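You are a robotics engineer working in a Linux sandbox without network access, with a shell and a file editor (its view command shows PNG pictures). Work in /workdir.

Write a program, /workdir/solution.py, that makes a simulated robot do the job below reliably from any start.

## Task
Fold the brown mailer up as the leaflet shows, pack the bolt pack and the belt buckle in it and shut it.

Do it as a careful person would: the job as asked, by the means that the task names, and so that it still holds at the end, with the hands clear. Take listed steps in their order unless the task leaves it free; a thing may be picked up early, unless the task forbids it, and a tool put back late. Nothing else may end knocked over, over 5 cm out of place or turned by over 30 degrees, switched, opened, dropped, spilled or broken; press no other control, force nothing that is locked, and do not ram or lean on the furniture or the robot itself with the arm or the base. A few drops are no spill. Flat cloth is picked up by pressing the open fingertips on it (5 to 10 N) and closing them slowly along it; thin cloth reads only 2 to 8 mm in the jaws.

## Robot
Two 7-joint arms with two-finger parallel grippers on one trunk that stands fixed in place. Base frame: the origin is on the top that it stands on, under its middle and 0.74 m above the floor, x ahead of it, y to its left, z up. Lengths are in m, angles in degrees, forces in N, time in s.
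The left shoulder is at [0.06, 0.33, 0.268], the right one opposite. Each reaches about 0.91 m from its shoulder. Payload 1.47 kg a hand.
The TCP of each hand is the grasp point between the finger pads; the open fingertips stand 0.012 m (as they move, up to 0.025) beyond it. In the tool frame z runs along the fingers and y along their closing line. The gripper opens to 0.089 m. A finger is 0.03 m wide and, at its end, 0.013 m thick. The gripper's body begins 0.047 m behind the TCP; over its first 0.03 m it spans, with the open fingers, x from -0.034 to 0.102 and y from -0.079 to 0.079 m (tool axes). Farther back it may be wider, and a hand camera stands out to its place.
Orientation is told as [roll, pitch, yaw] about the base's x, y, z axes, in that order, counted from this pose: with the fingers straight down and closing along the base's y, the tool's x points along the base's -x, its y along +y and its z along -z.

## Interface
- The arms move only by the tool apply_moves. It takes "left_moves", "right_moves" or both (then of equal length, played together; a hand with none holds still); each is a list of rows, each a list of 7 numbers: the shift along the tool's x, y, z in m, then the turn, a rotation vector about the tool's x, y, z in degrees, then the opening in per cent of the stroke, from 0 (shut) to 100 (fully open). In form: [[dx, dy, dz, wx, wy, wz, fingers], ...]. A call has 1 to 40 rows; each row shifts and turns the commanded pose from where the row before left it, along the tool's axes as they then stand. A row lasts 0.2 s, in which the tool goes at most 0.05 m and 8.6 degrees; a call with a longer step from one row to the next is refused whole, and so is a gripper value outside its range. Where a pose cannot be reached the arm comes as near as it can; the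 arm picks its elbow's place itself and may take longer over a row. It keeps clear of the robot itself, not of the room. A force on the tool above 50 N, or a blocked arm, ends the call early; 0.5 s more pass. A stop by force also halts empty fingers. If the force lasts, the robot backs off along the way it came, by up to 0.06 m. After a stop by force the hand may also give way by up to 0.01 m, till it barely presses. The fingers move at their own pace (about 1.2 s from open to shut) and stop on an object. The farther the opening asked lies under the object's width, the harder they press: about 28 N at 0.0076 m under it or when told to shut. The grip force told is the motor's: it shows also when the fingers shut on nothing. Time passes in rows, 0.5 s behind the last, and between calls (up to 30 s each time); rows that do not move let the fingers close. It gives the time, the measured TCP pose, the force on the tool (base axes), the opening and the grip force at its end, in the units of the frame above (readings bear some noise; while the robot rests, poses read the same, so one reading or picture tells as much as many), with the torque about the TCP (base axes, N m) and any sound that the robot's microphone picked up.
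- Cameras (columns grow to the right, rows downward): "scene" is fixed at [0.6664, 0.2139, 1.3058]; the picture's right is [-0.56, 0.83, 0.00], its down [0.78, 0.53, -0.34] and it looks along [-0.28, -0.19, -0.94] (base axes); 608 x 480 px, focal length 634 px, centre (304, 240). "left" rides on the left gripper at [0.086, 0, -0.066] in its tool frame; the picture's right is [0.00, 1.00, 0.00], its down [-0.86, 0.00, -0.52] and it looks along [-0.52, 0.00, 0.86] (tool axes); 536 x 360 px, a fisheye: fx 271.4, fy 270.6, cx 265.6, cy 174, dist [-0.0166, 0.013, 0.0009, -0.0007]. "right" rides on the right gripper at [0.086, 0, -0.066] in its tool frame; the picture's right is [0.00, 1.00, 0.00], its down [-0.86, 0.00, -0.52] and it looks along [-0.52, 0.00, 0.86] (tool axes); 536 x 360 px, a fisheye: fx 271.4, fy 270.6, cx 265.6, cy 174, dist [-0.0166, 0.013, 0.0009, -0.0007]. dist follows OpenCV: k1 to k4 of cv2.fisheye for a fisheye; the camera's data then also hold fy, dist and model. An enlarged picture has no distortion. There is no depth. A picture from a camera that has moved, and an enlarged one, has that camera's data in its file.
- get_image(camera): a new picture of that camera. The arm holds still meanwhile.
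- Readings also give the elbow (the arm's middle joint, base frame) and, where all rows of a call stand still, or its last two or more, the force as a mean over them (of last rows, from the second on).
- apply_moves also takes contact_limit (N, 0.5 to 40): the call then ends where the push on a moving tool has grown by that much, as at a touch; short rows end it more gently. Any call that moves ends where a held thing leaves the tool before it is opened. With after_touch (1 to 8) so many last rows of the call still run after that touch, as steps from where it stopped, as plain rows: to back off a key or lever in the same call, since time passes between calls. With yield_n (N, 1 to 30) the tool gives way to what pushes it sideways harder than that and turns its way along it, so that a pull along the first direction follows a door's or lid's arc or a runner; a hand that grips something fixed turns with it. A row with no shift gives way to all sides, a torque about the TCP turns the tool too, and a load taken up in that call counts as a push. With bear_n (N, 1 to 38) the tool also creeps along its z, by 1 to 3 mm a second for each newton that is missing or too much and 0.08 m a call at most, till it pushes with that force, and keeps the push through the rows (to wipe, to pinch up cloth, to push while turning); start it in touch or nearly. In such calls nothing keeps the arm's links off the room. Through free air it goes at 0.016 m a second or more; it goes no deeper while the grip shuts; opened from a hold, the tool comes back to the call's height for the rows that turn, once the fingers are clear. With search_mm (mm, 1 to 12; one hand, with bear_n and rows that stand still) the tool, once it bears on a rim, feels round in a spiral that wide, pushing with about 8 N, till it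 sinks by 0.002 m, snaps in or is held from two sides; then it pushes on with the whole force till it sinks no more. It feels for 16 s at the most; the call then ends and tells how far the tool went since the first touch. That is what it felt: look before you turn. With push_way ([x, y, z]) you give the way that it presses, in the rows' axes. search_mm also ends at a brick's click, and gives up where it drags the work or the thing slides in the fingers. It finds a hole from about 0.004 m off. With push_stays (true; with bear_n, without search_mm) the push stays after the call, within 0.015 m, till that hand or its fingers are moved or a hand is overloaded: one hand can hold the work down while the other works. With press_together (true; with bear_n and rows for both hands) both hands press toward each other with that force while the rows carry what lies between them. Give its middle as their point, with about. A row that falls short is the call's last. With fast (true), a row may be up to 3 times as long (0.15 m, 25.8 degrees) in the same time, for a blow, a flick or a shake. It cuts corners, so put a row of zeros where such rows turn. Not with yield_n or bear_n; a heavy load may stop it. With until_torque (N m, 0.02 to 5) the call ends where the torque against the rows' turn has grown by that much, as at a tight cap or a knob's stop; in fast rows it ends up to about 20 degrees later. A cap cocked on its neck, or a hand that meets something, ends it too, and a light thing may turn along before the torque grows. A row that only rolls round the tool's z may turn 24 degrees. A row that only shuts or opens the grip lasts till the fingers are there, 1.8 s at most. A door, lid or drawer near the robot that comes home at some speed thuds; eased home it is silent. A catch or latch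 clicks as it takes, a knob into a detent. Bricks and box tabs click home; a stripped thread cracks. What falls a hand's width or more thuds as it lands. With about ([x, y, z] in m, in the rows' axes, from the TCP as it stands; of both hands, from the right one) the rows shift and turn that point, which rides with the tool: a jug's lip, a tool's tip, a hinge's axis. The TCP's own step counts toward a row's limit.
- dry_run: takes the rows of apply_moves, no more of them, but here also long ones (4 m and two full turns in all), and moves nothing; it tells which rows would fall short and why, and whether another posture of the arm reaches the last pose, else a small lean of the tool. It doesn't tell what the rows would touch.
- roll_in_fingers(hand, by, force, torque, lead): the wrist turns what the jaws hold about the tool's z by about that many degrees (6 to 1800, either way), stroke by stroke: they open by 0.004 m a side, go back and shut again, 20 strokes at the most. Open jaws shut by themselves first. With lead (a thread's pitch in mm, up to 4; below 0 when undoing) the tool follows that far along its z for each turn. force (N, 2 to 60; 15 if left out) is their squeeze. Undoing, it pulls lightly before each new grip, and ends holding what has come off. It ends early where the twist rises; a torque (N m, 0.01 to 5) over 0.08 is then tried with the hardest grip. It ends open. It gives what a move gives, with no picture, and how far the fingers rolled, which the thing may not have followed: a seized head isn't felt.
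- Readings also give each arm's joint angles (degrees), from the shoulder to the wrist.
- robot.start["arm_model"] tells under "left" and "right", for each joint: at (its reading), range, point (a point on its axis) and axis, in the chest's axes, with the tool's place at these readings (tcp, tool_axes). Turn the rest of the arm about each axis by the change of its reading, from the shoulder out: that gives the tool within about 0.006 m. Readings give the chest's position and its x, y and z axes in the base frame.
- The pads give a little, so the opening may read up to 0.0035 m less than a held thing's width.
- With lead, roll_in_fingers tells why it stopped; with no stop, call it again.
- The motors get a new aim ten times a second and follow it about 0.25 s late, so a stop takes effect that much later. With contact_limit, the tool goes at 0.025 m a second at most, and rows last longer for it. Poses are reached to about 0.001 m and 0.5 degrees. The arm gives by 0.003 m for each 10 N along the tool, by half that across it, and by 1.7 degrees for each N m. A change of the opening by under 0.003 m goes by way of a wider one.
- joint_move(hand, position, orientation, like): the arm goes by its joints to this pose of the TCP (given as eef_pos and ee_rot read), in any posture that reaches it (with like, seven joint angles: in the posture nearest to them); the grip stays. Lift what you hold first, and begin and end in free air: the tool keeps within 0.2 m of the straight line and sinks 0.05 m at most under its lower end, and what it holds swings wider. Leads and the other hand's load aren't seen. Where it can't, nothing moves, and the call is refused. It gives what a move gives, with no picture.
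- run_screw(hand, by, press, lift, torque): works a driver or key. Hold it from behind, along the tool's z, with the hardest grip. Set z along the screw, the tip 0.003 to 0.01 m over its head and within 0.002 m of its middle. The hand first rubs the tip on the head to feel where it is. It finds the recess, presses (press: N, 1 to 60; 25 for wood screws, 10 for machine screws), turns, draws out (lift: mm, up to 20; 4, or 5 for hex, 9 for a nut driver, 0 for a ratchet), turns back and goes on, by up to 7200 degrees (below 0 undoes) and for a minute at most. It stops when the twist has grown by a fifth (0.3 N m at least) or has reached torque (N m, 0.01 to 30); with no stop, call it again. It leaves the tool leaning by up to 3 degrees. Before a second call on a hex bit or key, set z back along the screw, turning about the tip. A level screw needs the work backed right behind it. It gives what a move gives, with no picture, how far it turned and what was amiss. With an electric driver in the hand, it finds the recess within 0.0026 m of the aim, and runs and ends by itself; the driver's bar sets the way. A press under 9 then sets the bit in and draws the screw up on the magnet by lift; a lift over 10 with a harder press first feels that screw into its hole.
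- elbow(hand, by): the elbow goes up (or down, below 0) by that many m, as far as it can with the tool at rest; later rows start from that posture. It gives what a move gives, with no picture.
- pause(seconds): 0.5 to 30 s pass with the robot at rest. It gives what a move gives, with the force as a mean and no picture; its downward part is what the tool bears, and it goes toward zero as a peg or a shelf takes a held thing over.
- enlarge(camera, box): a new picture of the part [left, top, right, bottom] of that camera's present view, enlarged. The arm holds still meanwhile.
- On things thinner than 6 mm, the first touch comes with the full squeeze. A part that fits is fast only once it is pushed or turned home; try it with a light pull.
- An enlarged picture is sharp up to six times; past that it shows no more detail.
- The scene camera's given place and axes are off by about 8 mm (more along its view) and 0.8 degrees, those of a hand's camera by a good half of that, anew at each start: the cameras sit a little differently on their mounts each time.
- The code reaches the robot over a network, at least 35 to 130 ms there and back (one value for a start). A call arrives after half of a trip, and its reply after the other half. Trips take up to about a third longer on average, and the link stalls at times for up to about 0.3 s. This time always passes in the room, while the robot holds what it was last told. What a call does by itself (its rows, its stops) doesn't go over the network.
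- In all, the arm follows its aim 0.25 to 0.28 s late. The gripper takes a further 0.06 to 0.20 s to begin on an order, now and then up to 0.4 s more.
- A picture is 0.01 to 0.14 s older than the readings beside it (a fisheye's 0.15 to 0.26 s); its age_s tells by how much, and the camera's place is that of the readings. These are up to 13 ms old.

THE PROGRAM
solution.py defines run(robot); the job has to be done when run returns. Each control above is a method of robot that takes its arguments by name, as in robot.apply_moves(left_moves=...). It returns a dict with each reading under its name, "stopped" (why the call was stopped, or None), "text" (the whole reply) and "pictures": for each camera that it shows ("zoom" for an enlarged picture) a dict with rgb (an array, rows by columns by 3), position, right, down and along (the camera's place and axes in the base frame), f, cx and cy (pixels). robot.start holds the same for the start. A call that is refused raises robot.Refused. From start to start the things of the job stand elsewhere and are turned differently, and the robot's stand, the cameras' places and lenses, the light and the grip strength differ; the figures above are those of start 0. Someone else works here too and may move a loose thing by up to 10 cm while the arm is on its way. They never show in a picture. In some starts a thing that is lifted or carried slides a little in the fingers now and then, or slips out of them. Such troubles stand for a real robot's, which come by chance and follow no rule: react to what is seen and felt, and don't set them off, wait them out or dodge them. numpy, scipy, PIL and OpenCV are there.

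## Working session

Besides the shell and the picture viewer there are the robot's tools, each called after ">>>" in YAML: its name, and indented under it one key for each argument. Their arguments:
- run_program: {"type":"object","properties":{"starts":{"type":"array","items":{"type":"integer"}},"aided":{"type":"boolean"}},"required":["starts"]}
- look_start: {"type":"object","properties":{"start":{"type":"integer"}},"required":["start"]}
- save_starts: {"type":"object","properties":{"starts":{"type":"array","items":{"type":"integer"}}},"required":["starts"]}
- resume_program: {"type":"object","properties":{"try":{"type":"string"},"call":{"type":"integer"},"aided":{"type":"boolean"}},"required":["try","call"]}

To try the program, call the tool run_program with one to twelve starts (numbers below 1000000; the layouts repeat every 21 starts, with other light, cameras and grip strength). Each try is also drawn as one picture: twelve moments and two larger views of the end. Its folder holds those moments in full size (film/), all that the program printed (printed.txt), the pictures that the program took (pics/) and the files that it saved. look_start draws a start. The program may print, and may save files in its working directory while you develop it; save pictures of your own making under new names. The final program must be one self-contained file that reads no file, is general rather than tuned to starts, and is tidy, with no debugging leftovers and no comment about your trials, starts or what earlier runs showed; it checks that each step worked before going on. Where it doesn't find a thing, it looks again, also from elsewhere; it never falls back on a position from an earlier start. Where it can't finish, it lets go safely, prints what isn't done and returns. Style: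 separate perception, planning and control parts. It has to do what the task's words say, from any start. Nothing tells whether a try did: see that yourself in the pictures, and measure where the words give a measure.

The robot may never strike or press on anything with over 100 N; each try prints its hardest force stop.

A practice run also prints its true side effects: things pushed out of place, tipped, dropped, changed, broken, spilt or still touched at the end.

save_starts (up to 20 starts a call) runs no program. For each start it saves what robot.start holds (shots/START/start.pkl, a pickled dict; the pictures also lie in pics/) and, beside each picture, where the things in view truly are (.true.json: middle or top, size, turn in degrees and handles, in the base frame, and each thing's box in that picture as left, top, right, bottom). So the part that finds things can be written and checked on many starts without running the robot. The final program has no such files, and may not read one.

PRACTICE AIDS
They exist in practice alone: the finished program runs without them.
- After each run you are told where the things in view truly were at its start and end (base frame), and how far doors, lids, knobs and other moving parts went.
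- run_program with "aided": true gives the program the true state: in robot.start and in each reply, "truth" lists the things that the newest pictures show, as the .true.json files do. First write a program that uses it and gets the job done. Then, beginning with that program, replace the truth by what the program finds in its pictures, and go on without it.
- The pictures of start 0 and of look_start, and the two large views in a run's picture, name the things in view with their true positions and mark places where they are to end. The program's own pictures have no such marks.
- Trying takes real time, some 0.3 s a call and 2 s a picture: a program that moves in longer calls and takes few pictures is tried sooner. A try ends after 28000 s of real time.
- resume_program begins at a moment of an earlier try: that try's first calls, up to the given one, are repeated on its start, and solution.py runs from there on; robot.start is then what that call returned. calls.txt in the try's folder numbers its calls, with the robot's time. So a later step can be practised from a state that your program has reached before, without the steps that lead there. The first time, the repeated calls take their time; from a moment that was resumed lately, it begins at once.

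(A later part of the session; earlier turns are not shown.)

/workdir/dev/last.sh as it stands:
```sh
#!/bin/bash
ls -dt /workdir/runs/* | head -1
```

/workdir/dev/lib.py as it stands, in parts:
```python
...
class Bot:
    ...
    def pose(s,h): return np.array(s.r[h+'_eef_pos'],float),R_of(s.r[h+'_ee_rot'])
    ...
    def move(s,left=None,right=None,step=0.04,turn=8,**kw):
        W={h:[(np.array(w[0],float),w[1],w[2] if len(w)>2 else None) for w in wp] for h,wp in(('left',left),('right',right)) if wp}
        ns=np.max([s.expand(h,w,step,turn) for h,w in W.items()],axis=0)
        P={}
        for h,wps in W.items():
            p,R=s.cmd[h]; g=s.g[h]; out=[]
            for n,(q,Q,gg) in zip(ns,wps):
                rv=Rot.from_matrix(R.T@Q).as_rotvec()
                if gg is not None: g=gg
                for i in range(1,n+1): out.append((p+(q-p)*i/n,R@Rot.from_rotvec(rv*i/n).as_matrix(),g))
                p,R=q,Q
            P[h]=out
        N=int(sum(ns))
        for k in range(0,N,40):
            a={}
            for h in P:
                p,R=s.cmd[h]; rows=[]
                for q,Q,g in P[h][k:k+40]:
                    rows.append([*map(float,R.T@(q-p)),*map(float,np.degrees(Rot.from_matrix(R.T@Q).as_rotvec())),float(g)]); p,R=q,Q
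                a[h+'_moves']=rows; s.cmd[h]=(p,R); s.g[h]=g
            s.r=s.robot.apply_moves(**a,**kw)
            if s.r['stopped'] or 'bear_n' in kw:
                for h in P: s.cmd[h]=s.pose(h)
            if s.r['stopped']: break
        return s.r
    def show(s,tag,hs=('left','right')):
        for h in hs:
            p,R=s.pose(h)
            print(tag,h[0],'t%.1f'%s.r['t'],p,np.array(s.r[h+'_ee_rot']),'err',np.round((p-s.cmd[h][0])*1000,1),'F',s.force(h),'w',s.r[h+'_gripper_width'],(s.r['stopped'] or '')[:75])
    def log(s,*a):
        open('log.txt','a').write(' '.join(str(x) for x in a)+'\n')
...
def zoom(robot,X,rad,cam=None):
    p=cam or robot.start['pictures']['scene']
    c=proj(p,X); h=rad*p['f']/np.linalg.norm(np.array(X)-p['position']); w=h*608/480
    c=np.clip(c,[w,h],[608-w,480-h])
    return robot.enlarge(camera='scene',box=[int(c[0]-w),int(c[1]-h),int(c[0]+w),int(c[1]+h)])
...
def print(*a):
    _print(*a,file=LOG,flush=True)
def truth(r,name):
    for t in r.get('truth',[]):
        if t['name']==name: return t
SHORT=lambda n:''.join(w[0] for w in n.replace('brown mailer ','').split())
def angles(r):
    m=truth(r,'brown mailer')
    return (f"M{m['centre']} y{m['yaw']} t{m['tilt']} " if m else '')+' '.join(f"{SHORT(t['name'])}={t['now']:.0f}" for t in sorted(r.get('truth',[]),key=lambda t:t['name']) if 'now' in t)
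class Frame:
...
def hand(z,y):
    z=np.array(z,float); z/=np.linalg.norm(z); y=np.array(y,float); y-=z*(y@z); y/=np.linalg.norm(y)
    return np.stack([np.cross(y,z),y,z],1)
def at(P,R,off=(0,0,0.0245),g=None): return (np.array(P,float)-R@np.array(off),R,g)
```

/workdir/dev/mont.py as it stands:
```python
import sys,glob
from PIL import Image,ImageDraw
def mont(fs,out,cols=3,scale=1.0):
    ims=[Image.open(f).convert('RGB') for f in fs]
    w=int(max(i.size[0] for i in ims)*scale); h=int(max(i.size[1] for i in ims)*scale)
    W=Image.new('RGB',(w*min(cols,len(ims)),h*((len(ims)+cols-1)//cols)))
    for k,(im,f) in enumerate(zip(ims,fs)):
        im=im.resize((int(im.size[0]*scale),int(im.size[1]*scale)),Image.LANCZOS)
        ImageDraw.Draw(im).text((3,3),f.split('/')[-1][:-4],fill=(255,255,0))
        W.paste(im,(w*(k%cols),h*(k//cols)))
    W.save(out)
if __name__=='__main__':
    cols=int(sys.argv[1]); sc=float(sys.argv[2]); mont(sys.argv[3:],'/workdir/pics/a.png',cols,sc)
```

```bash
cd /workdir; d=$(dev/last.sh); ls $d; cat $d/log.txt; python3 dev/mont.py 3 0.8 $d/pics/*zoom.png
```

```text
calls.txt
film
film.png
log.txt
pics
printed.txt
solution.py
touch l t5.1 [0.238  0.0432 0.0153] [  0.    0.  -26.9] err [0. 0. 0.] F [-0.7  0.1  0.5] w 0.0886 stopped in row 7 (left hand): the force on the tool changed by as much as w
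drag l t7.5 [ 0.27  -0.001  0.015] [0. 0. 0.] err [ 0.  -1.   0.2] F [-0.1  1.9  5.4] w 0.0892 
M[0.248, 0.027, 0.002] y67.0 t0 bw=-0 fw=0 lbe=0 lfe=0 liw=-0 low=0 lwt=-0 l=0 rbe=0 rfe=0 row=0 rwt=0
pin l t13.6 [0.2705 0.0795 0.0293] [-19.   -0.1 -22.9] err [-0.2 -1.  11.2] F [-1.   0.2 -0.2] w 0.0002 
pin r t13.6 [ 0.1529 -0.1989  0.1188] [  0.2   0.  -22.9] err [ 0.6 -0.4 84.3] F [0.  0.  0.2] w 0.0 
[123.5, -18.6, -88.0, 163.7, -0.3, 12.9, -167.7] [38.8, -75.7, 21.3, 181.3, 21.5, 74.2, -118.8]
table l t17.3 [0.2705 0.0796 0.0293] [-19.    0.  -22.9] err [-0.2 -0.9 11.2] F [-0.5 -0.5  0.9] w 0.0002 
table r t17.3 [ 0.1529 -0.1989  0.1188] [  0.2   0.  -22.9] err [-0.2 -2.2 99.3] F [-0.3 -0.1 -0.4] w 0.0 
edge l t24.0 [0.2705 0.0795 0.0293] [-19.    0.  -22.9] err [-0.2 -1.  11.2] F [-0.5 -0.7 -0.2] w 0.0002 
edge r t24.0 [ 0.1627 -0.1757  0.2184] [  0.2   0.  -22.9] err [-0.1 -2.  99. ] F [-0.7  0.7 -0.4] w 0.0 
edge at [-0.2119 -0.0007  0.1939]
a2 r t24.8 [ 0.1611 -0.1767  0.2223] [  0.2   0.  -22.9] err [-1.2 -1.7 99.2] F [0.6 0.2 0.4] w 0.0 
M[0.248, 0.027, 0.002] y67.0 t0 bw=-0 fw=0 lbe=0 lfe=0 low=0 l=0 rbe=0 rfe=0 riw=-0 rlw=0 row=0 rwt=0
a5 r t25.7 [ 0.1624 -0.1759  0.2288] [  0.2   0.  -23. ] err [ -0.1  -1.4 100.1] F [0.1 0.  0.3] w 0.0 
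M[0.248, 0.027, 0.002] y67.0 t0 bw=-0 fw=0 lbe=0 lfe=0 low=0 l=0 rbe=0 rfe=0 riw=-0 rlw=0 row=0 rwt=0
a10 r t26.9 [ 0.1626 -0.1743  0.2374] [  0.2   0.  -22.9] err [-0.5 -1.3 99.5] F [-0.8  0.4  0. ] w 0.0 
M[0.248, 0.027, 0.002] y67.0 t0 bw=-0 fw=0 lbe=0 lfe=0 low=0 l=0 rbe=0 rfe=0 riw=-0 rlw=0 row=0 rwt=0
M[0.248, 0.027, 0.002] y67.0 t0 bw=-0 fw=0 lbe=0 lfe=0 low=0 l=0 rbe=0 rfe=0 riw=-0 rlw=0 row=0 rwt=0
a20 r t28.5 [ 0.1654 -0.1691  0.2556] [  0.2   0.  -23. ] err [-0.  -1.5 99.8] F [ 0.1  0.1 -0.3] w 0.0 
M[0.248, 0.027, 0.002] y67.0 t0 bw=-0 fw=0 lbe=0 lfe=0 low=0 l=0 rbe=0 rfe=0 riw=-0 rlw=0 row=0 rwt=0
a30 r t30.1 [ 0.1685 -0.1609  0.2728] [  0.2   0.  -23. ] err [ -0.5  -1.7 100.2] F [0.  0.1 0. ] w 0.0 
M[0.248, 0.027, 0.002] y67.0 t0 bw=-0 fw=0 lbe=0 lfe=0 low=0 l=0 rbe=0 rfe=0 riw=-0 rlw=0 row=0 rwt=0
M[0.248, 0.027, 0.002] y67.0 t0 bw=-0 fw=0 lbe=0 lfe=0 low=0 l=0 rbe=0 rfe=0 riw=-0 rlw=0 row=0 rwt=0
a45 r t32.3 [ 0.1761 -0.1432  0.2942] [  0.2   0.  -22.9] err [-0.4 -1.7 99.5] F [ 0.9 -1.  -0.8] w 0.0 
M[0.248, 0.027, 0.002] y67.0 t0 bw=-0 fw=0 lbe=0 lfe=0 low=0 l=0 rbe=0 rfe=0 riw=-0 rlw=0 row=0 rwt=0
a60 r t34.4 [ 0.1863 -0.1216  0.3119] [  0.1   0.  -22.9] err [  0.3  -2.5 100.3] F [ 0.2  0.6 -0.4] w 0.0 
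M[0.248, 0.027, 0.002] y67.0 t0 bw=-0 fw=0 lbe=0 lfe=0 low=0 l=0 rbe=0 rfe=0 riw=-0 rlw=0 row=0 rwt=0
M[0.248, 0.027, 0.002] y67.0 t0 bw=-0 fw=0 lbe=0 lfe=0 low=0 l=0 rbe=0 rfe=0 riw=-0 rlw=0 row=0 rwt=0
M[0.248, 0.027, 0.002] y67.0 t0 bw=-0 fw=0 lbe=0 lfe=0 low=0 l=0 rbe=0 rfe=0 riw=-0 rlw=0 row=0 rwt=0
M[0.248, 0.027, 0.002] y67.0 t0 bw=-0 fw=0 lbe=0 lfe=0 low=0 l=0 rbe=0 rfe=0 riw=-0 rlw=0 row=0 rwt=0
M[0.248, 0.027, 0.002] y67.0 t0 bw=-0 fw=0 lbe=0 lfe=0 low=0 l=0 rbe=0 rfe=0 riw=-0 rlw=0 row=0 rwt=0
```

View /workdir/pics/a.png

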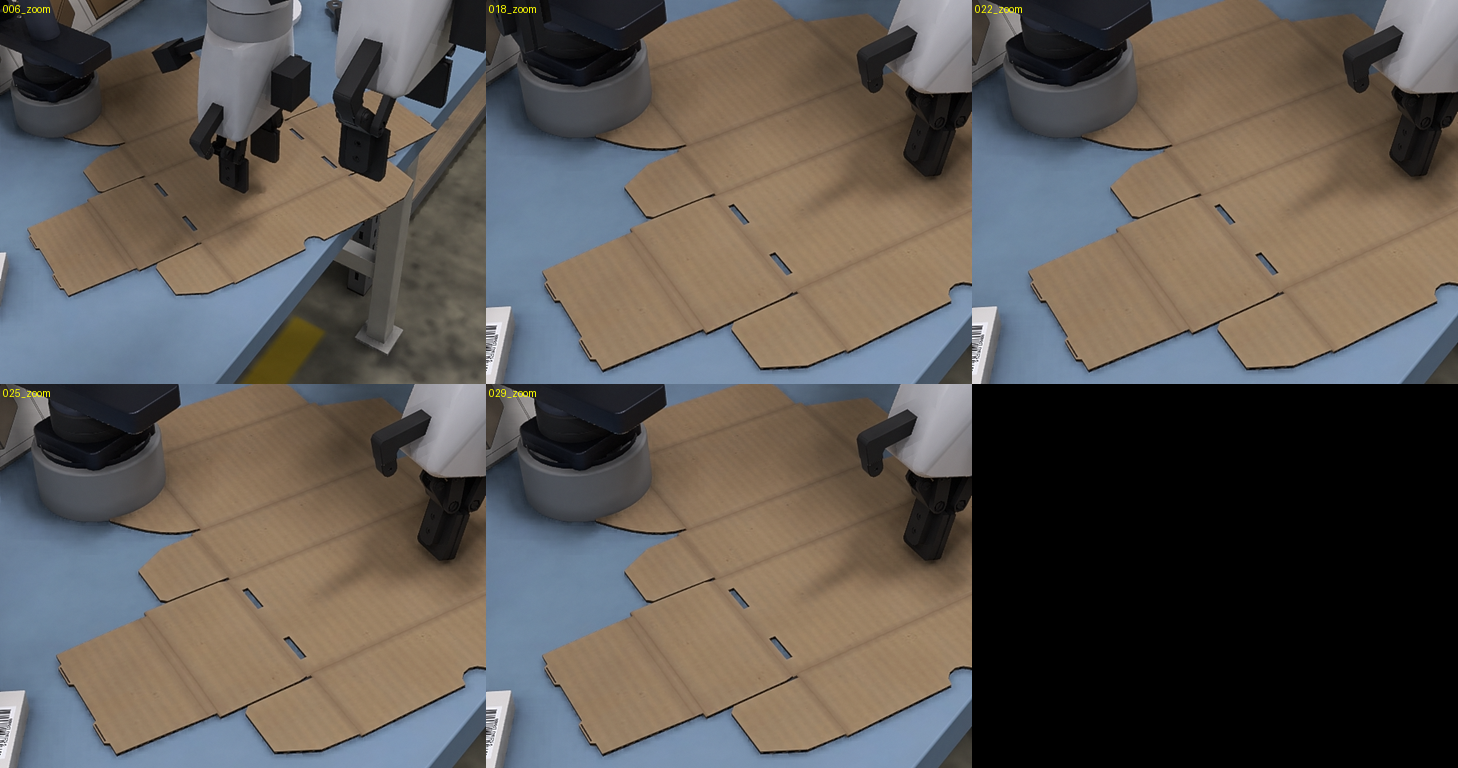

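```bash
cd /workdir
cat > dev/kin.py <<'EOF'
import numpy as np, pickle
from scipy.spatial.transform import Rotation as Rot
np.set_printoptions(precision=4, suppress=True, linewidth=200)
s=pickle.load(open('/workdir/shots/0/start.pkl','rb'))
for h in('left','right'):
    m=s['arm_model'][h]
    P=np.array(m['point']);A=np.array(m['axis']);T=np.array(m['tcp']);R=np.array(m['tool_axes']).T
    for i in range(7):
        Q=Rot.from_rotvec(A[i]/np.linalg.norm(A[i])*np.radians(-m['at'][i])).as_matrix()
        for j in range(i+1,7): P[j]=P[i]+Q@(P[j]-P[i]); A[j]=Q@A[j]
        T=P[i]+Q@(T-P[i]); R=Q@R
    print(h);print(np.c_[P,A]);print(T);print(R)
EOF
python3 dev/kin.py
cat > dev/edge.py <<'EOF'
import numpy as np,pickle,cv2
tiles=[]
for i in range(20):
    p=pickle.load(open(f'/workdir/shots/{i}/start.pkl','rb'))['pictures']['scene']
    X,Y=np.meshgrid(np.arange(-0.15,0.45,0.004),np.arange(-0.7,0.7,0.004),indexing='ij')
    d=np.stack([X,Y,0*X],-1)-p['position']; z=d@p['along']
    im=cv2.remap(p['rgb'],(p['cx']+p['f']*(d@p['right'])/z).astype('f4'),(p['cy']+p['f']*(d@p['down'])/z).astype('f4'),cv2.INTER_LINEAR)
    for x in(0.3,0.35,0.4): im[int((x+0.15)/0.004),::4]=(255,0,0)
    cv2.putText(im,str(i),(3,14),0,0.5,(255,255,0))
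    tiles.append(im)
cv2.imwrite('/workdir/pics/a.png',np.vstack([np.hstack(tiles[k:k+4]) for k in range(0,20,4)])[...,::-1])
EOF
python3 dev/edge.py
```

```text
left
[[ 0.06    0.33    0.      0.      0.     -1.    ]
 [ 0.06    0.33    0.     -0.      1.      0.    ]
 [ 0.06    0.3299  0.2931  0.0001  0.     -1.    ]
 [ 0.1125  0.33    0.2931  0.0001  1.      0.    ]
 [ 0.035   0.33    0.6357  0.     -0.     -1.    ]
 [ 0.035   0.33    0.6357  0.0002  1.     -0.    ]
 [-0.041   0.33    0.7327  0.     -0.     -1.    ]]
[-0.041   0.33    0.8825]
[[-1.     -0.0003 -0.    ]
 [ 0.0003 -1.      0.    ]
 [-0.      0.      1.    ]]
right
[[ 0.06   -0.33    0.      0.      0.      1.    ]
 [ 0.06   -0.33    0.     -0.      1.      0.    ]
 [ 0.06   -0.33    0.2931 -0.      0.      1.    ]
 [ 0.1125 -0.3301  0.2931 -0.0001  1.     -0.    ]
 [ 0.0351 -0.33    0.6356  0.0001  0.      1.    ]
 [ 0.0351 -0.33    0.6356 -0.0002  1.0001 -0.    ]
 [-0.0409 -0.3301  0.7325  0.0001  0.      1.    ]]
[-0.0409 -0.3301  0.8823]
[[-1.      0.0003  0.0001]
 [-0.0003 -1.      0.    ]
 [ 0.0001  0.      1.    ]]
```

View /workdir/pics/a.png

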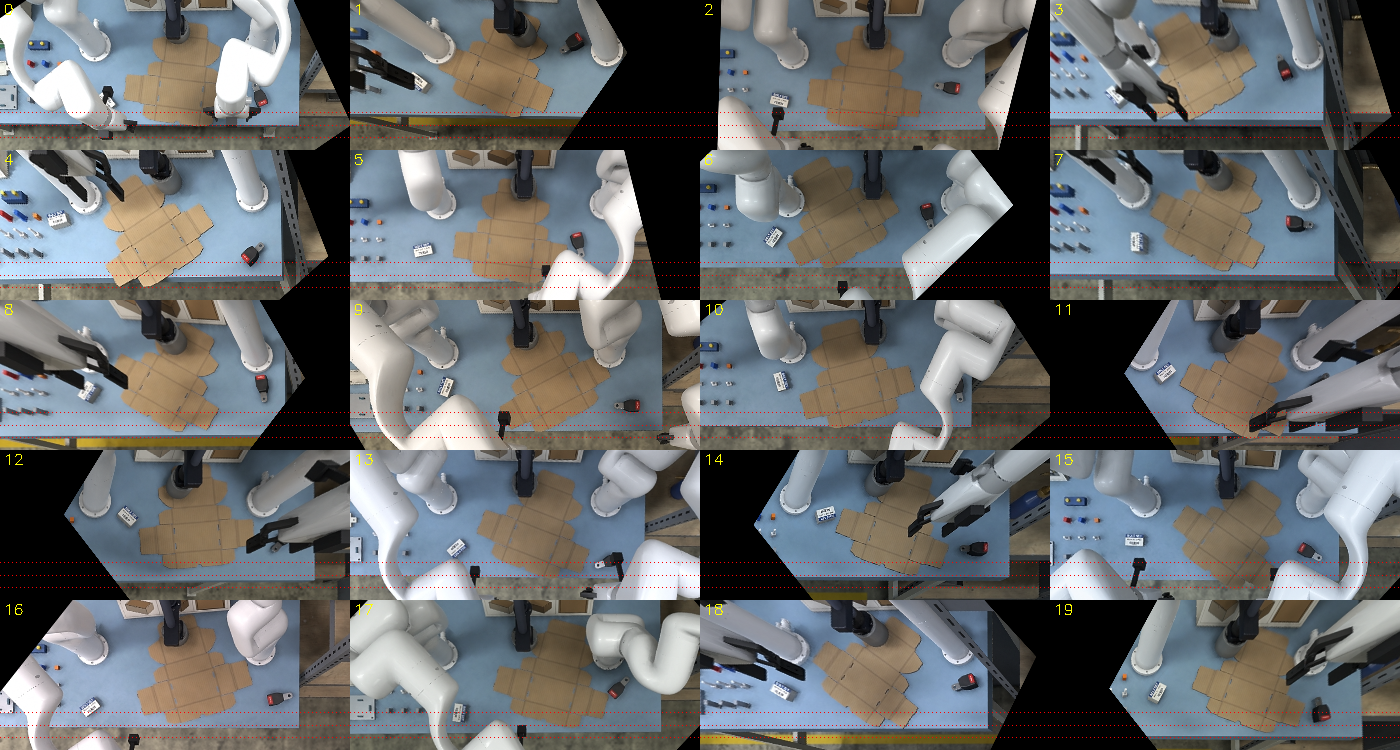

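```bash
cd /workdir; python3 - <<'EOF'
s=open('dev/lib.py').read()
s=s.replace("""            if s.r['stopped'] or 'bear_n' in kw:
                for h in P: s.cmd[h]=s.pose(h)
            if s.r['stopped']: break
""","""            extra=[l for l in s.r['text'].split('\\n') if not l.startswith(('t:','left_','right_','chest','left joints allow','right joints allow'))]
            if extra and not (s.r['stopped'] and 'changed by as much' in s.r['stopped'] and len(extra)==1): print('   !',' | '.join(extra)[:400])
            off=[h for h in P if np.linalg.norm(s.pose(h)[0]-s.cmd[h][0])>0.006]
            for h in P:
                if s.r['stopped'] or 'bear_n' in kw or off: s.cmd[h]=s.pose(h)
            if off and not s.r['stopped'] and 'bear_n' not in kw: print('   OFF',off)
            if s.r['stopped'] or off: break
""")
s=s.replace("(s.r['stopped'] or '')[:75]","(s.r['stopped'] or '')[:18]")
s=s.replace("    def log(s,*a):","""    def still(s,h,n=3,**kw):
        return s.move(**{h:[(*s.cmd[h],None)]*n},**kw)
    def log(s,*a):""")
open('dev/lib.py','w').write(s)
EOF
cat > dev/e2.py <<'EOF'
def run(robot):
    b=Bot(robot)
    m=truth(b.r,'brown mailer'); M=Frame(*m['centre'][:2],m['yaw'])
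    R=M.R@hand((0,0,-1),(1,0,0))
    T=(0,0,0.012)
    b.move(left=[at(M.p(0,0,0.15),R,T,100),at(M.p(0,0,0.005),R,T,100)])
    b.still('left',5,bear_n=15); b.show('bear',['left'])
    z=b.pose('left')[0][2]-0.012
    M2=Frame(0.27,0.0,90); R2=M2.R@hand((0,0,-1),(1,0,0))
    for f in(0.33,0.66,1):
        Mi=Frame(*(M.o+(M2.o-M.o)*f)[:2],M.yaw+(90-M.yaw)*f)
        z=b.pose('left')[0][2]-0.012
        b.move(left=[at(Mi.p(0,0,z),Mi.R@hand((0,0,-1),(1,0,0)),T,100)],step=0.004,turn=2,bear_n=15); b.show('drag',['left']); print(angles(b.r),b.r['left_wrist_torque'])
    b.move(left=[at(M2.p(0,0,0.05),R2,T),at(M2.p(0,0,0.05),R2,T,0)])
    r=zoom(robot,M2.p(0,0,0),0.2); print(angles(r))
    m=truth(r,'brown mailer'); M=Frame(*m['centre'][:2],m['yaw'])
    Rp=M.R@hand((-0.35,0,-1),(1,0,0))
    Rw=M.R@hand((0,0,-1),(1,0,0))
    b.move(left=[at(M.p(0.05,0,0.03),Rp,g=0),at(M.p(0.05,0,0.008),Rp)],right=[at(M.p(-0.245,0,0.1),Rw,g=0),at(M.p(-0.245,0,0.01),Rw)])
    b.still('left',5,bear_n=15,push_stays=True); b.show('pin')
    print(b.r['left_joint angles'],b.r['right_joint angles'])
    E=(0,0.008,0.0245)
    b.move(right=[at(M.p(-0.235,0,-0.005),Rw,E)],contact_limit=1.5,step=0.001); b.show('table')
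    z=b.pose('right')[0][2]-0.0245+0.0006
    b.move(right=[at(M.p(-0.235,0,z),Rw,E)])
    b.move(right=[at(M.p(-0.21,0,z),Rw,E)],contact_limit=3,step=0.001); b.show('edge')
    p=M.R.T@(b.pose('right')[0]+Rw@np.array(E)-M.o); print('edge at',p)
    L=-p[0]-0.0933-0.001
    for a in(0,2,5,10,20,30,45,60):
        t=np.radians(a)
        b.move(right=[at(M.p(-0.0933-L*np.cos(t)*(1-0.0005*a),0,z+L*np.sin(t)*0.9),Rw,E)],step=0.004); b.show(f'a{a}',['right']); print(angles(b.r))
        if a in(10,60): r=zoom(robot,M.p(-0.1,0,0.04),0.13); print(angles(r))
    p,R=b.cmd['right']
    b.move(right=[(p+M.R@[-0.06,0,0],R)],step=0.01); print(angles(b.r))
    r=robot.pause(seconds=3); print(angles(r))
    r=zoom(robot,M.p(-0.1,0,0.04),0.13); print(angles(r))
EOF
cat dev/lib.py dev/e2.py > solution.py
```

```text
(no output)
```

>>> run_program:
  starts: [11]
  aided: true

```text
start 11: the program ran to its end; ended at 48 s after 25 calls; force stops 2, the hardest at 50 N; side effects: kit box is still touched; picture: runs/005_start11/film.png
truly, at the start (base frame, m): brown mailer middle [0.238, 0.043, 0.002], turned 63.0 degrees; bolt pack middle [0.139, -0.243, 0.009], turned 129.0 degrees; brown mailer inside top [0.234, 0.045, 0.003], turned 63.0 degrees; belt buckle middle [0.179, 0.375, 0.011], turned -35.0 degrees; brown mailer front wall middle [0.316, 0.003, 0.002], turned to 0.0 degrees (shut 90.0, open 0.0); brown mailer left front ear middle [0.262, -0.099, 0.002], turned to -0.0 degrees (shut 90.0, open 0.0); brown mailer right inner wall middle [0.326, 0.216, 0.002], turned to 0.0 degrees (shut 90.0, open 0.0); brown mailer right wall top middle [0.311, 0.185, 0.002], turned to 0.0 degrees (shut 90.0, open 0.0); brown mailer right front ear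 middle [0.367, 0.106, 0.002], turned to -0.0 degrees (shut 90.0, open 0.0); brown mailer right outer wall middle [0.295, 0.154, 0.002], turned to -0.0 degrees (shut 90.0, open 0.0); brown mailer right back ear middle [0.213, 0.185, 0.002], turned to 0.0 degrees (shut 90.0, open 0.0); brown mailer left outer wall middle [0.181, -0.068, 0.002], turned to -0.0 degrees (shut 90.0, open 0.0); brown mailer left wall top middle [0.165, -0.099, 0.002], turned to 0.0 degrees (shut 90.0, open 0.0); brown mailer left inner wall middle [0.149, -0.13, 0.002], turned to 0.0 degrees (shut 90.0, open 0.0); brown mailer right lid wing middle [0.13, 0.217, 0.002], turned to 0.0 degrees (shut 90.0, open 0.0); brown mailer back wall middle [0.159, 0.083, 0.002], turned to -0.0 degrees (shut 90.0, open 0.0)
truly, at the end (base frame, m): brown mailer middle [0.25, 0.022, 0.002], turned 68.0 degrees; bolt pack middle [0.139, -0.243, 0.009], turned 129.0 degrees; brown mailer inside top [0.246, 0.023, 0.003], turned 68.0 degrees; belt buckle middle [0.179, 0.375, 0.011], turned -35.0 degrees; brown mailer right outer wall middle [0.298, 0.137, 0.002], turned to 0.2 degrees (shut 90.0, open 0.0); brown mailer front wall middle [0.331, -0.012, 0.002], turned to 0.2 degrees (shut 90.0, open 0.0); brown mailer back wall middle [0.168, 0.055, 0.002], turned to 0.0 degrees (shut 90.0, open 0.0); brown mailer right back ear middle [0.214, 0.161, 0.002], turned to 0.5 degrees (shut 90.0, open 0.0); brown mailer right front ear middle [0.374, 0.095, 0.002], turned to 0.4 degrees (shut 90.0, open 0.0); brown mailer right wall top middle [0.311, 0.169, 0.002], turned to -0.1 degrees (shut 90.0, open 0.0); brown mailer right inner wall middle [0.324, 0.201, 0.002], turned to -0.1 degrees (shut 90.0,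 open 0.0); brown mailer left outer wall middle [0.202, -0.094, 0.002], turned to 0.1 degrees (shut 90.0, open 0.0); brown mailer lid middle [0.089, 0.088, 0.002], turned to -0.0 degrees (shut 90.0, open 0.0); brown mailer right lid wing middle [0.129, 0.186, 0.002], turned to 0.0 degrees (shut 90.0, open 0.0); brown mailer left back ear middle [0.126, -0.051, 0.002], turned to 0.3 degrees (shut 90.0, open 0.0); brown mailer left front ear middle [0.286, -0.118, 0.002], turned to 0.3 degrees (shut 90.0, open 0.0)
truly, parts that move: brown mailer front wall turns from 90 (shut) to 0 (open) degrees: 0 at the start, 0 to 0.3 on the way, 0.2 at the end; brown mailer left front ear turns from 90 (shut) to 0 (open) degrees: -0 at the start, -0 to 0.3 on the way, 0.3 at the end; brown mailer right inner wall turns from 90 (shut) to 0 (open) degrees: 0 at the start, -0.1 to 0 on the way, -0.1 at the end; brown mailer right wall top turns from 90 (shut) to 0 (open) degrees: 0 at the start, -0.1 to 0 on the way, -0.1 at the end; brown mailer right front ear turns from 90 (shut) to 0 (open) degrees: -0 at the start, -0 to 0.4 on the way, 0.4 at the end; brown mailer right outer wall turns from 90 (shut) to 0 (open) degrees: -0 at the start, -0 to 0.6 on the way, 0.2 at the end; brown mailer right back ear turns from 90 (shut) to 0 (open) degrees: 0 at the start, 0 to 0.6 on the way, 0.5 at the end; brown mailer left outer wall turns from 90 (shut) to 0 (open) degrees: -0 at the start, -0 to 0.1 on the way, 0.1 at the end
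```

```bash
cd /workdir; d=$(dev/last.sh); cat $d/log.txt; python3 dev/mont.py 4 0.6 $d/pics/*zoom.png
```

```text
bear l t4.5 [0.2384 0.0427 0.0149] [  0.1   0.  -26.9] err [0. 0. 0.] F [-2.7  3.6 14.5] w 0.0895 
drag l t6.1 [0.2485 0.029  0.014 ] [  0.6  -0.1 -18.3] err [0. 0. 0.] F [-2.7  3.6 14.6] w 0.0904 
M[0.244, 0.033, 0.002] y65.0 t0 bw=0 fw=0 lbe=0 lfe=0 liw=-0 low=0 lwt=-0 l=-0 rbe=0 rfe=0 row=1 rwt=-0 [0.35, -0.05, -0.03]
   ! stops so far: 1, the hardest at 50 N | stopped in row 2 (left hand): the force on the tool passed its limit at 50 N (the readings are from after the stop); the commanded pose is now the measured one
drag l t6.8 [0.2491 0.0292 0.0149] [  0.6  -0.1 -18.1] err [0. 0. 0.] F [ 0.2 -0.1  2. ] w 0.0894 stopped in row 2 (
M[0.244, 0.033, 0.002] y65.0 t0 bw=0 fw=0 lbe=0 lfe=0 liw=-0 low=0 lwt=-0 l=-0 rbe=0 rfe=0 row=0 rwt=-0 [-0.1, 0.02, 0.02]
   ! stops so far: 2, the hardest at 50 N | stopped in row 6 (left hand): the force on the tool passed its limit at 50 N (the readings are from after the stop); the commanded pose is now the measured one
drag l t8.5 [0.2567 0.0175 0.0147] [  0.9   0.  -11.1] err [0. 0. 0.] F [0.4 0.4 1.7] w 0.0895 stopped in row 6 (
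M[0.249, 0.025, 0.002] y68.0 t0 bw=0 fw=0 lbe=0 lfe=0 liw=-0 low=0 lwt=-0 l=-0 rbe=1 rfe=0 row=0 rwt=-0 [-0.11, -0.02, 0.08]
   ! stops so far: 2, the hardest at 50 N
M[0.249, 0.025, 0.002] y68.0 t0 bw=0 fw=0 lbe=0 lfe=0 liw=-0 low=0 lwt=-0 l=-0 rbe=1 rfe=0 row=0 rwt=-0
   ! right hand out of reach, approached as far as the arm can: row 10 (row 10: the arm would meet the robot's body; short by 0.024 m and 0.0 degrees) | stops so far: 2, the hardest at 50 N
   OFF ['left', 'right']
   ! stops so far: 2, the hardest at 50 N
pin l t15.4 [0.2695 0.0713 0.0263] [-19.1   0.  -22. ] err [0. 0. 0.] F [-3.3  8.6 22.8] w 0.0 
pin r t15.4 [ 0.1565 -0.2012  0.1192] [ -0.1  -0.2 -22. ] err [0.2 0.5 0.7] F [0.  0.  1.1] w 0.0 
[130.4, -15.2, -89.7, 162.7, 14.5, 11.8, -176.1] [37.7, -74.9, 20.9, 181.1, 20.9, 73.9, -120.7]
   ! stops so far: 2, the hardest at 50 N
   OFF ['right']
table l t24.0 [0.2697 0.071  0.027 ] [-19.2  -0.2 -22. ] err [ 0.2 -0.3  0.7] F [-1.   2.5 14.3] w 0.0 
table r t24.0 [ 0.1565 -0.2012  0.1191] [ -0.1  -0.1 -22. ] err [0. 0. 0.] F [-0.1 -0.7  0.1] w 0.0 
   ! stops so far: 2, the hardest at 50 N
   ! stops so far: 2, the hardest at 50 N
edge l t30.4 [0.2698 0.0709 0.027 ] [-19.2  -0.2 -22. ] err [ 0.3 -0.4  0.7] F [-1.9  2.1 13.7] w 0.0 
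edge r t30.4 [ 0.1668 -0.1779  0.1199] [  0.2   0.2 -22. ] err [-0.5 -0.8  0.2] F [-0.1  1.   0.1] w 0.0 
edge at [-0.2109  0.0002  0.0954]
   ! stops so far: 2, the hardest at 50 N
a0 r t31.1 [ 0.168  -0.1775  0.1196] [  0.2   0.3 -22. ] err [ 0.6 -0.4 -0.1] F [-0.1  0.7  0. ] w 0.0 
M[0.25, 0.022, 0.002] y68.0 t0 bw=0 fw=0 lbe=0 lfe=0 liw=-0 low=0 lwt=-0 rbe=0 rfe=0 riw=-0 row=0 rwt=-0
   ! stops so far: 2, the hardest at 50 N
a2 r t31.9 [ 0.167  -0.177   0.1234] [  0.2   0.2 -22. ] err [-0.4 -0.1  0. ] F [-1.2  0.   0.7] w 0.0 
M[0.25, 0.022, 0.002] y68.0 t0 bw=0 fw=0 lbe=0 lfe=0 liw=-0 low=0 lwt=-0 rbe=0 rfe=0 riw=-0 row=0 rwt=-0
   ! stops so far: 2, the hardest at 50 N
a5 r t32.9 [ 0.1678 -0.1766  0.1288] [  0.2   0.3 -22. ] err [ 0.2 -0.2 -0. ] F [0.4 1.  0.2] w 0.0 
M[0.25, 0.022, 0.002] y68.0 t0 bw=0 fw=0 lbe=0 lfe=0 liw=-0 low=0 lwt=-0 rbe=0 rfe=0 riw=-0 row=0 rwt=-0
   ! stops so far: 2, the hardest at 50 N
a10 r t34.0 [ 0.1687 -0.175   0.1381] [  0.2   0.2 -22. ] err [ 0.5 -0.1  0.2] F [-0.2 -0.6  0.1] w 0.0 
M[0.25, 0.022, 0.002] y68.0 t0 bw=0 fw=0 liw=-0 low=0 lwt=-0 l=-0 rbe=0 rfe=0 riw=-0 rlw=0 row=0 rwt=-0
M[0.25, 0.022, 0.002] y68.0 t0 bw=0 fw=0 liw=-0 low=0 lwt=-0 l=-0 rbe=0 rfe=0 riw=-0 rlw=0 row=0 rwt=-0
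   ! stops so far: 2, the hardest at 50 N
a20 r t35.6 [ 0.171  -0.1696  0.155 ] [  0.2   0.3 -22. ] err [ 0.6 -0.1 -0.6] F [ 0.1 -0.7 -0.3] w 0.0 
M[0.25, 0.022, 0.002] y68.0 t0 bw=0 fw=0 liw=-0 low=0 lwt=-0 l=-0 rbe=0 rfe=0 riw=-0 rlw=0 row=0 rwt=-0
   ! stops so far: 2, the hardest at 50 N
a30 r t37.9 [ 0.1744 -0.1611  0.1721] [  0.2   0.3 -22. ] err [ 0.6  0.1 -0.1] F [ 0.7  1.3 -0.9] w 0.0 
M[0.25, 0.022, 0.002] y68.0 t0 bw=0 fw=0 liw=-0 low=0 lwt=-0 l=-0 rbe=0 rfe=0 riw=-0 rlw=0 row=0 rwt=-0
   ! stops so far: 2, the hardest at 50 N
a45 r t40.0 [ 0.1811 -0.1433  0.1935] [  0.2   0.2 -22. ] err [ 0.2  0.4 -0.4] F [-0.3  0.2  0.4] w 0.0 
M[0.25, 0.022, 0.002] y68.0 t0 bw=0 fw=0 lbe=0 lfe=0 low=0 l=-0 rbe=0 rfe=0 riw=-0 rlw=0 row=0 rwt=-0
   ! stops so far: 2, the hardest at 50 N
a60 r t42.2 [ 0.1903 -0.1213  0.2098] [  0.2   0.2 -22. ] err [ 0.4  0.1 -0.8] F [ 0.5  0.2 -0.6] w 0.0 
M[0.25, 0.022, 0.002] y68.0 t0 bw=0 fw=0 lbe=0 lfe=0 low=0 l=-0 rbe=0 rfe=0 riw=-0 rlw=0 row=0 rwt=-0
M[0.25, 0.022, 0.002] y68.0 t0 bw=0 fw=0 lbe=0 lfe=0 low=0 l=-0 rbe=0 rfe=0 riw=-0 rlw=0 row=0 rwt=-0
   ! stops so far: 2, the hardest at 50 N
M[0.25, 0.022, 0.002] y68.0 t0 bw=0 fw=0 lbe=0 lfe=0 low=0 l=-0 rbe=0 rfe=0 riw=-0 rlw=0 row=0 rwt=-0
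M[0.25, 0.022, 0.002] y68.0 t0 bw=0 fw=0 lbe=0 lfe=0 low=0 l=-0 rbe=0 rfe=0 riw=-0 rlw=0 row=0 rwt=-0
M[0.25, 0.022, 0.002] y68.0 t0 bw=0 fw=0 lbe=0 lfe=0 low=0 l=-0 rbe=0 rfe=0 riw=-0 rlw=0 row=0 rwt=-0
```

View /workdir/pics/a.png

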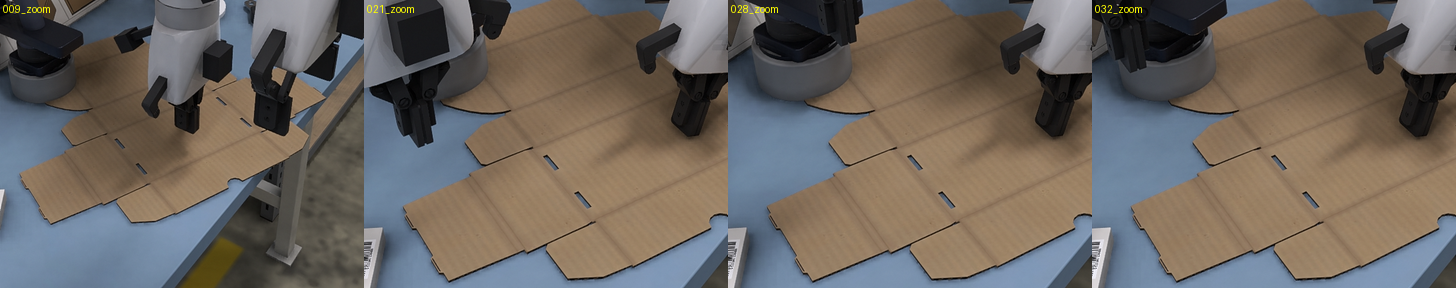

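```bash
cd /workdir; python3 - <<'EOF'
s=open('dev/lib.py').read()
s=s.replace("'right joints allow'))","'right joints allow','stops so far'))")
s=s.replace("print('   OFF',off)","print('   OFF',off); s.off=True\n            if getattr(s,'off',0) and getattr(s,'strict',1): raise SystemExit")
s=s.replace("def angles(r):","def angles(r,only=None):").replace("if 'now' in t)","if 'now' in t and (SHORT(t['name']) in only.split() if only else abs(t['now'])>0.9))")
s=s.replace("raise SystemExit","raise RuntimeError('off')")
open('dev/lib.py','w').write(s)
EOF
cat > dev/e2.py <<'EOF'
def run(robot):
    b=Bot(robot)
    m=truth(b.r,'brown mailer'); M=Frame(*m['centre'][:2],m['yaw'])
    Rp=M.R@hand((-0.2,0,-1),(1,0,0))
    Rw=M.R@hand((0,0,-1),(1,0,0))
    b.move(left=[at([0.4,0.3,0.3],Rp,g=0),at(M.p(0.05,-0.02,0.15),Rp,g=0),at(M.p(0.05,-0.02,0.008),Rp)],right=[at([0.35,-0.15,0.25],Rw,g=0),at(M.p(-0.245,-0.025,0.1),Rw,g=0),at(M.p(-0.245,-0.025,0.01),Rw)])
    b.still('left',5,bear_n=15,push_stays=True); b.show('pin')
    print(b.r['left_joint angles'],b.r['right_joint angles'])
    E=(0,0.008,0.0245); V=-0.025
    b.move(right=[at(M.p(-0.24,V,-0.005),Rw,E)],contact_limit=1.5,step=0.001); b.show('table')
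    z=b.pose('right')[0][2]-0.0245+0.0006
    b.move(right=[at(M.p(-0.24,V,z),Rw,E)])
    b.move(right=[at(M.p(-0.21,V,z),Rw,E)],contact_limit=3,step=0.001); b.show('edge')
    p=M.R.T@(b.pose('right')[0]+Rw@np.array(E)-M.o); print('edge at',p)
    L=-p[0]-0.0933-0.001
    zoom(robot,M.p(-0.15,0,0.02),0.1)
    for a in(0,2,5,10,20,30,45,60):
        t=np.radians(a)
        b.move(right=[at(M.p(-0.0933-L*np.cos(t)*(1-0.0005*a),V,z+L*np.sin(t)*0.9),Rw,E)],step=0.004); b.show(f'a{a}',['right']); print(angles(b.r))
        if a in(10,60): r=zoom(robot,M.p(-0.1,0,0.04),0.13)
    p,R=b.cmd['right']
    b.move(right=[(p+M.R@[-0.06,0,0],R)],step=0.01); print(angles(b.r))
    r=robot.pause(seconds=3); print(angles(r))
    r=zoom(robot,M.p(-0.1,0,0.04),0.13); print(angles(r))
EOF
cat dev/lib.py dev/e2.py > solution.py
```

```text
(no output)
```

>>> run_program:
  starts: [12]
  aided: true

```text
start 12: the program crashed; ended at 38 s after 6 calls; force stops 0; side effects: none; picture: runs/006_start12/film.png
truly, at the start (base frame, m): brown mailer middle [0.198, 0.073, 0.002], turned 95.0 degrees; bolt pack middle [0.123, -0.202, 0.009], turned 47.0 degrees; brown mailer inside top [0.194, 0.072, 0.003], turned 95.0 degrees; belt buckle middle [0.222, 0.397, 0.011], turned 142.0 degrees; brown mailer front wall middle [0.286, 0.08, 0.002], turned to 0.0 degrees (shut 90.0, open 0.0); brown mailer left front ear middle [0.294, -0.035, 0.002], turned to -0.0 degrees (shut 90.0, open 0.0); brown mailer right front ear middle [0.275, 0.194, 0.002], turned to -0.0 degrees (shut 90.0, open 0.0); brown mailer left outer wall middle [0.209, -0.052, 0.002], turned to -0.0 degrees (shut 90.0, open 0.0); brown mailer left wall top middle [0.212, -0.087, 0.002],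 turned to 0.0 degrees (shut 90.0, open 0.0); brown mailer left inner wall middle [0.214, -0.121, 0.002], turned to 0.0 degrees (shut 90.0, open 0.0); brown mailer right outer wall middle [0.188, 0.197, 0.002], turned to -0.0 degrees (shut 90.0, open 0.0); brown mailer left back ear middle [0.121, -0.049, 0.002], turned to 0.0 degrees (shut 90.0, open 0.0); brown mailer back wall middle [0.11, 0.065, 0.002], turned to -0.0 degrees (shut 90.0, open 0.0); brown mailer right wall top middle [0.185, 0.232, 0.002], turned to 0.0 degrees (shut 90.0, open 0.0)
truly, at the end (base frame, m): brown mailer middle [0.198, 0.073, 0.002], turned 95.0 degrees; bolt pack middle [0.123, -0.202, 0.009], turned 47.0 degrees; brown mailer inside top [0.194, 0.072, 0.003], turned 95.0 degrees; belt buckle middle [0.222, 0.397, 0.011], turned 142.0 degrees; brown mailer left front ear middle [0.294, -0.035, 0.002], turned to -0.0 degrees (shut 90.0, open 0.0); brown mailer left outer wall middle [0.209, -0.052, 0.002], turned to -0.0 degrees (shut 90.0, open 0.0); brown mailer left wall top middle [0.212, -0.087, 0.002], turned to 0.0 degrees (shut 90.0, open 0.0); brown mailer left inner wall middle [0.214, -0.121, 0.002], turned to 0.0 degrees (shut 90.0, open 0.0); brown mailer front wall middle [0.286, 0.08, 0.002], turned to 0.0 degrees (shut 90.0, open 0.0); brown mailer left back ear middle [0.121, -0.049, 0.002], turned to 0.0 degrees (shut 90.0, open 0.0); brown mailer back wall middle [0.11, 0.065, 0.002], turned to -0.0 degrees (shut 90.0, open 0.0); brown mailer right front ear middle [0.275, 0.194, 0.002], turned to -0.0 degrees (shut 90.0, open 0.0); brown mailer right outer wall middle [0.188, 0.197, 0.002], turned to -0.0 degrees (shut 90.0, open 0.0); brown mailer left lid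 wing middle [0.033, -0.047, 0.002], turned to 0.0 degrees (shut 90.0, open 0.0); brown mailer right wall top middle [0.185, 0.232, 0.002], turned to 0.0 degrees (shut 90.0, open 0.0); brown mailer right back ear middle [0.102, 0.18, 0.002], turned to 0.0 degrees (shut 90.0, open 0.0)
truly, parts that move: brown mailer front wall turns from 90 (shut) to 0 (open) degrees: 0 at the start, 0 to 0 on the way, 0 at the end; brown mailer left front ear turns from 90 (shut) to 0 (open) degrees: -0 at the start, -0 to -0 on the way, -0 at the end; brown mailer right front ear turns from 90 (shut) to 0 (open) degrees: -0 at the start, -0 to -0 on the way, -0 at the end; brown mailer left outer wall turns from 90 (shut) to 0 (open) degrees: -0 at the start, -0 to -0 on the way, -0 at the end; brown mailer left wall top turns from 90 (shut) to 0 (open) degrees: 0 at the start, 0 to 0 on the way, 0 at the end; brown mailer left inner wall turns from 90 (shut) to 0 (open) degrees: 0 at the start, 0 to 0 on the way, 0 at the end; brown mailer right outer wall turns from 90 (shut) to 0 (open) degrees: -0 at the start, -0 to -0 on the way, -0 at the end; brown mailer left back ear turns from 90 (shut) to 0 (open) degrees: 0 at the start, 0 to 0 on the way, 0 at the end
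Traceback (most recent call last):
  File "solution.py", line 100, in run
    b.move(right=[at(M.p(-0.24,V,-0.005),Rw,E)],contact_limit=1.5,step=0.001); b.show('table')
    ~~~~~~^^^^^^^^^^^^^^^^^^^^^^^^^^^^^^^^^^^^^^^^^^^^^^^^^^^^^^^^^^^^^^^^^^^
  File "solution.py", line 54, in move
    if getattr(s,'off',0) and getattr(s,'strict',1): raise RuntimeError('off')
                                                     ^^^^^^^^^^^^^^^^^^^^^^^^^
RuntimeError: off
```

```bash
cd /workdir; d=$(dev/last.sh); cat $d/log.txt; python3 dev/mont.py 4 0.6 $d/pics/*zoom.png
```

```text
   ! the left forearm leant on something, up to 23 N | stopped in row 1 (left hand): the arm was blocked (forearm on something outside); the commanded pose is now the measured one
   ! the left forearm leant on something, up to 5 N
pin l t3.8 [0.2556 0.808  0.3061] [-0.3 -0.1  0. ] err [0. 0. 0.] F [-0.9  0.3 -0.2] w 0.0002 
pin r t3.8 [0.3905 0.0314 0.3334] [0. 0. 0.] err [-0.1  0.1  0. ] F [-0.6  0.8 -0.3] w 0.0886 
[47.3, -24.8, -100.2, 94.0, -24.4, 82.2, 129.7] [42.8, 2.1, 4.8, 97.2, -0.2, 80.7, -132.3]
   OFF ['right']Traceback (most recent call last):
  File "/workdir/dev/mont.py", line 13, in <module>
    cols=int(sys.argv[1]); sc=float(sys.argv[2]); mont(sys.argv[3:],'/workdir/pics/a.png',cols,sc)
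                                                  ~~~~^^^^^^^^^^^^^^^^^^^^^^^^^^^^^^^^^^^^^^^^^^^^
  File "/workdir/dev/mont.py", line 4, in mont
    ims=[Image.open(f).convert('RGB') for f in fs]
         ~~~~~~~~~~^^^
    fp = builtins.open(filename, "rb")
FileNotFoundError: [Errno 2] No such file or directory: '/workdir/runs/006_start12/pics/*zoom.png'
```

View /workdir/pics/a.png

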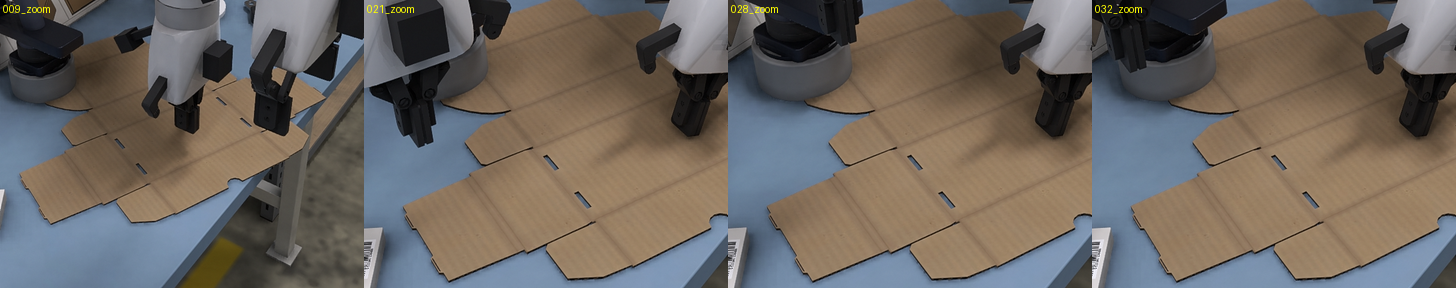

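```bash
cd /workdir
cat > dev/e2.py <<'EOF'
def run(robot):
    b=Bot(robot)
    m=truth(b.r,'brown mailer'); M=Frame(*m['centre'][:2],m['yaw'])
    Rp=M.R@hand((0.2,0,-1),(1,0,0))
    Rw=M.R@hand((0,0,-1),(1,0,0))
    V=-0.025
    b.move(right=[at([0.35,-0.15,0.25],Rp,g=0),at(M.p(-0.02,-0.03,0.15),Rp,g=0),at(M.p(-0.02,-0.03,0.008),Rp)],left=[at([0.35,0.2,0.25],Rw,g=0),at(M.p(0.245,V,0.1),Rw,g=0),at(M.p(0.245,V,0.01),Rw)])
    b.still('right',5,bear_n=15,push_stays=True); b.show('pin')
    print(b.r['left_joint angles'],b.r['right_joint angles'])
    E=(0,-0.008,0.0245)
    b.move(left=[at(M.p(0.24,V,-0.005),Rw,E)],contact_limit=1.5,step=0.001); b.show('table')
    z=b.pose('left')[0][2]-0.0245+0.0006
    b.move(left=[at(M.p(0.24,V,z),Rw,E)])
    b.move(left=[at(M.p(0.21,V,z),Rw,E)],contact_limit=3,step=0.001); b.show('edge')
    p=M.R.T@(b.pose('left')[0]+Rw@np.array(E)-M.o); print('edge at',p)
    L=p[0]-0.0933-0.001
    zoom(robot,M.p(0.15,0,0.02),0.1)
    for a in(0,2,5,10,20,30,45,60):
        t=np.radians(a)
        b.move(left=[at(M.p(0.0933+L*np.cos(t)*(1-0.0005*a),V,z+L*np.sin(t)*0.9),Rw,E)],step=0.004); b.show(f'a{a}',['left']); print(angles(b.r))
        if a in(10,60): r=zoom(robot,M.p(0.1,0,0.04),0.13)
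    p,R=b.cmd['left']
    b.move(left=[(p+M.R@[0.06,0,0],R)],step=0.01); print(angles(b.r))
    r=robot.pause(seconds=3); print(angles(r))
    r=zoom(robot,M.p(0.1,0,0.04),0.13); print(angles(r))
EOF
cat dev/lib.py dev/e2.py > solution.py; rm pics/a.png
```

```text
(no output)
```

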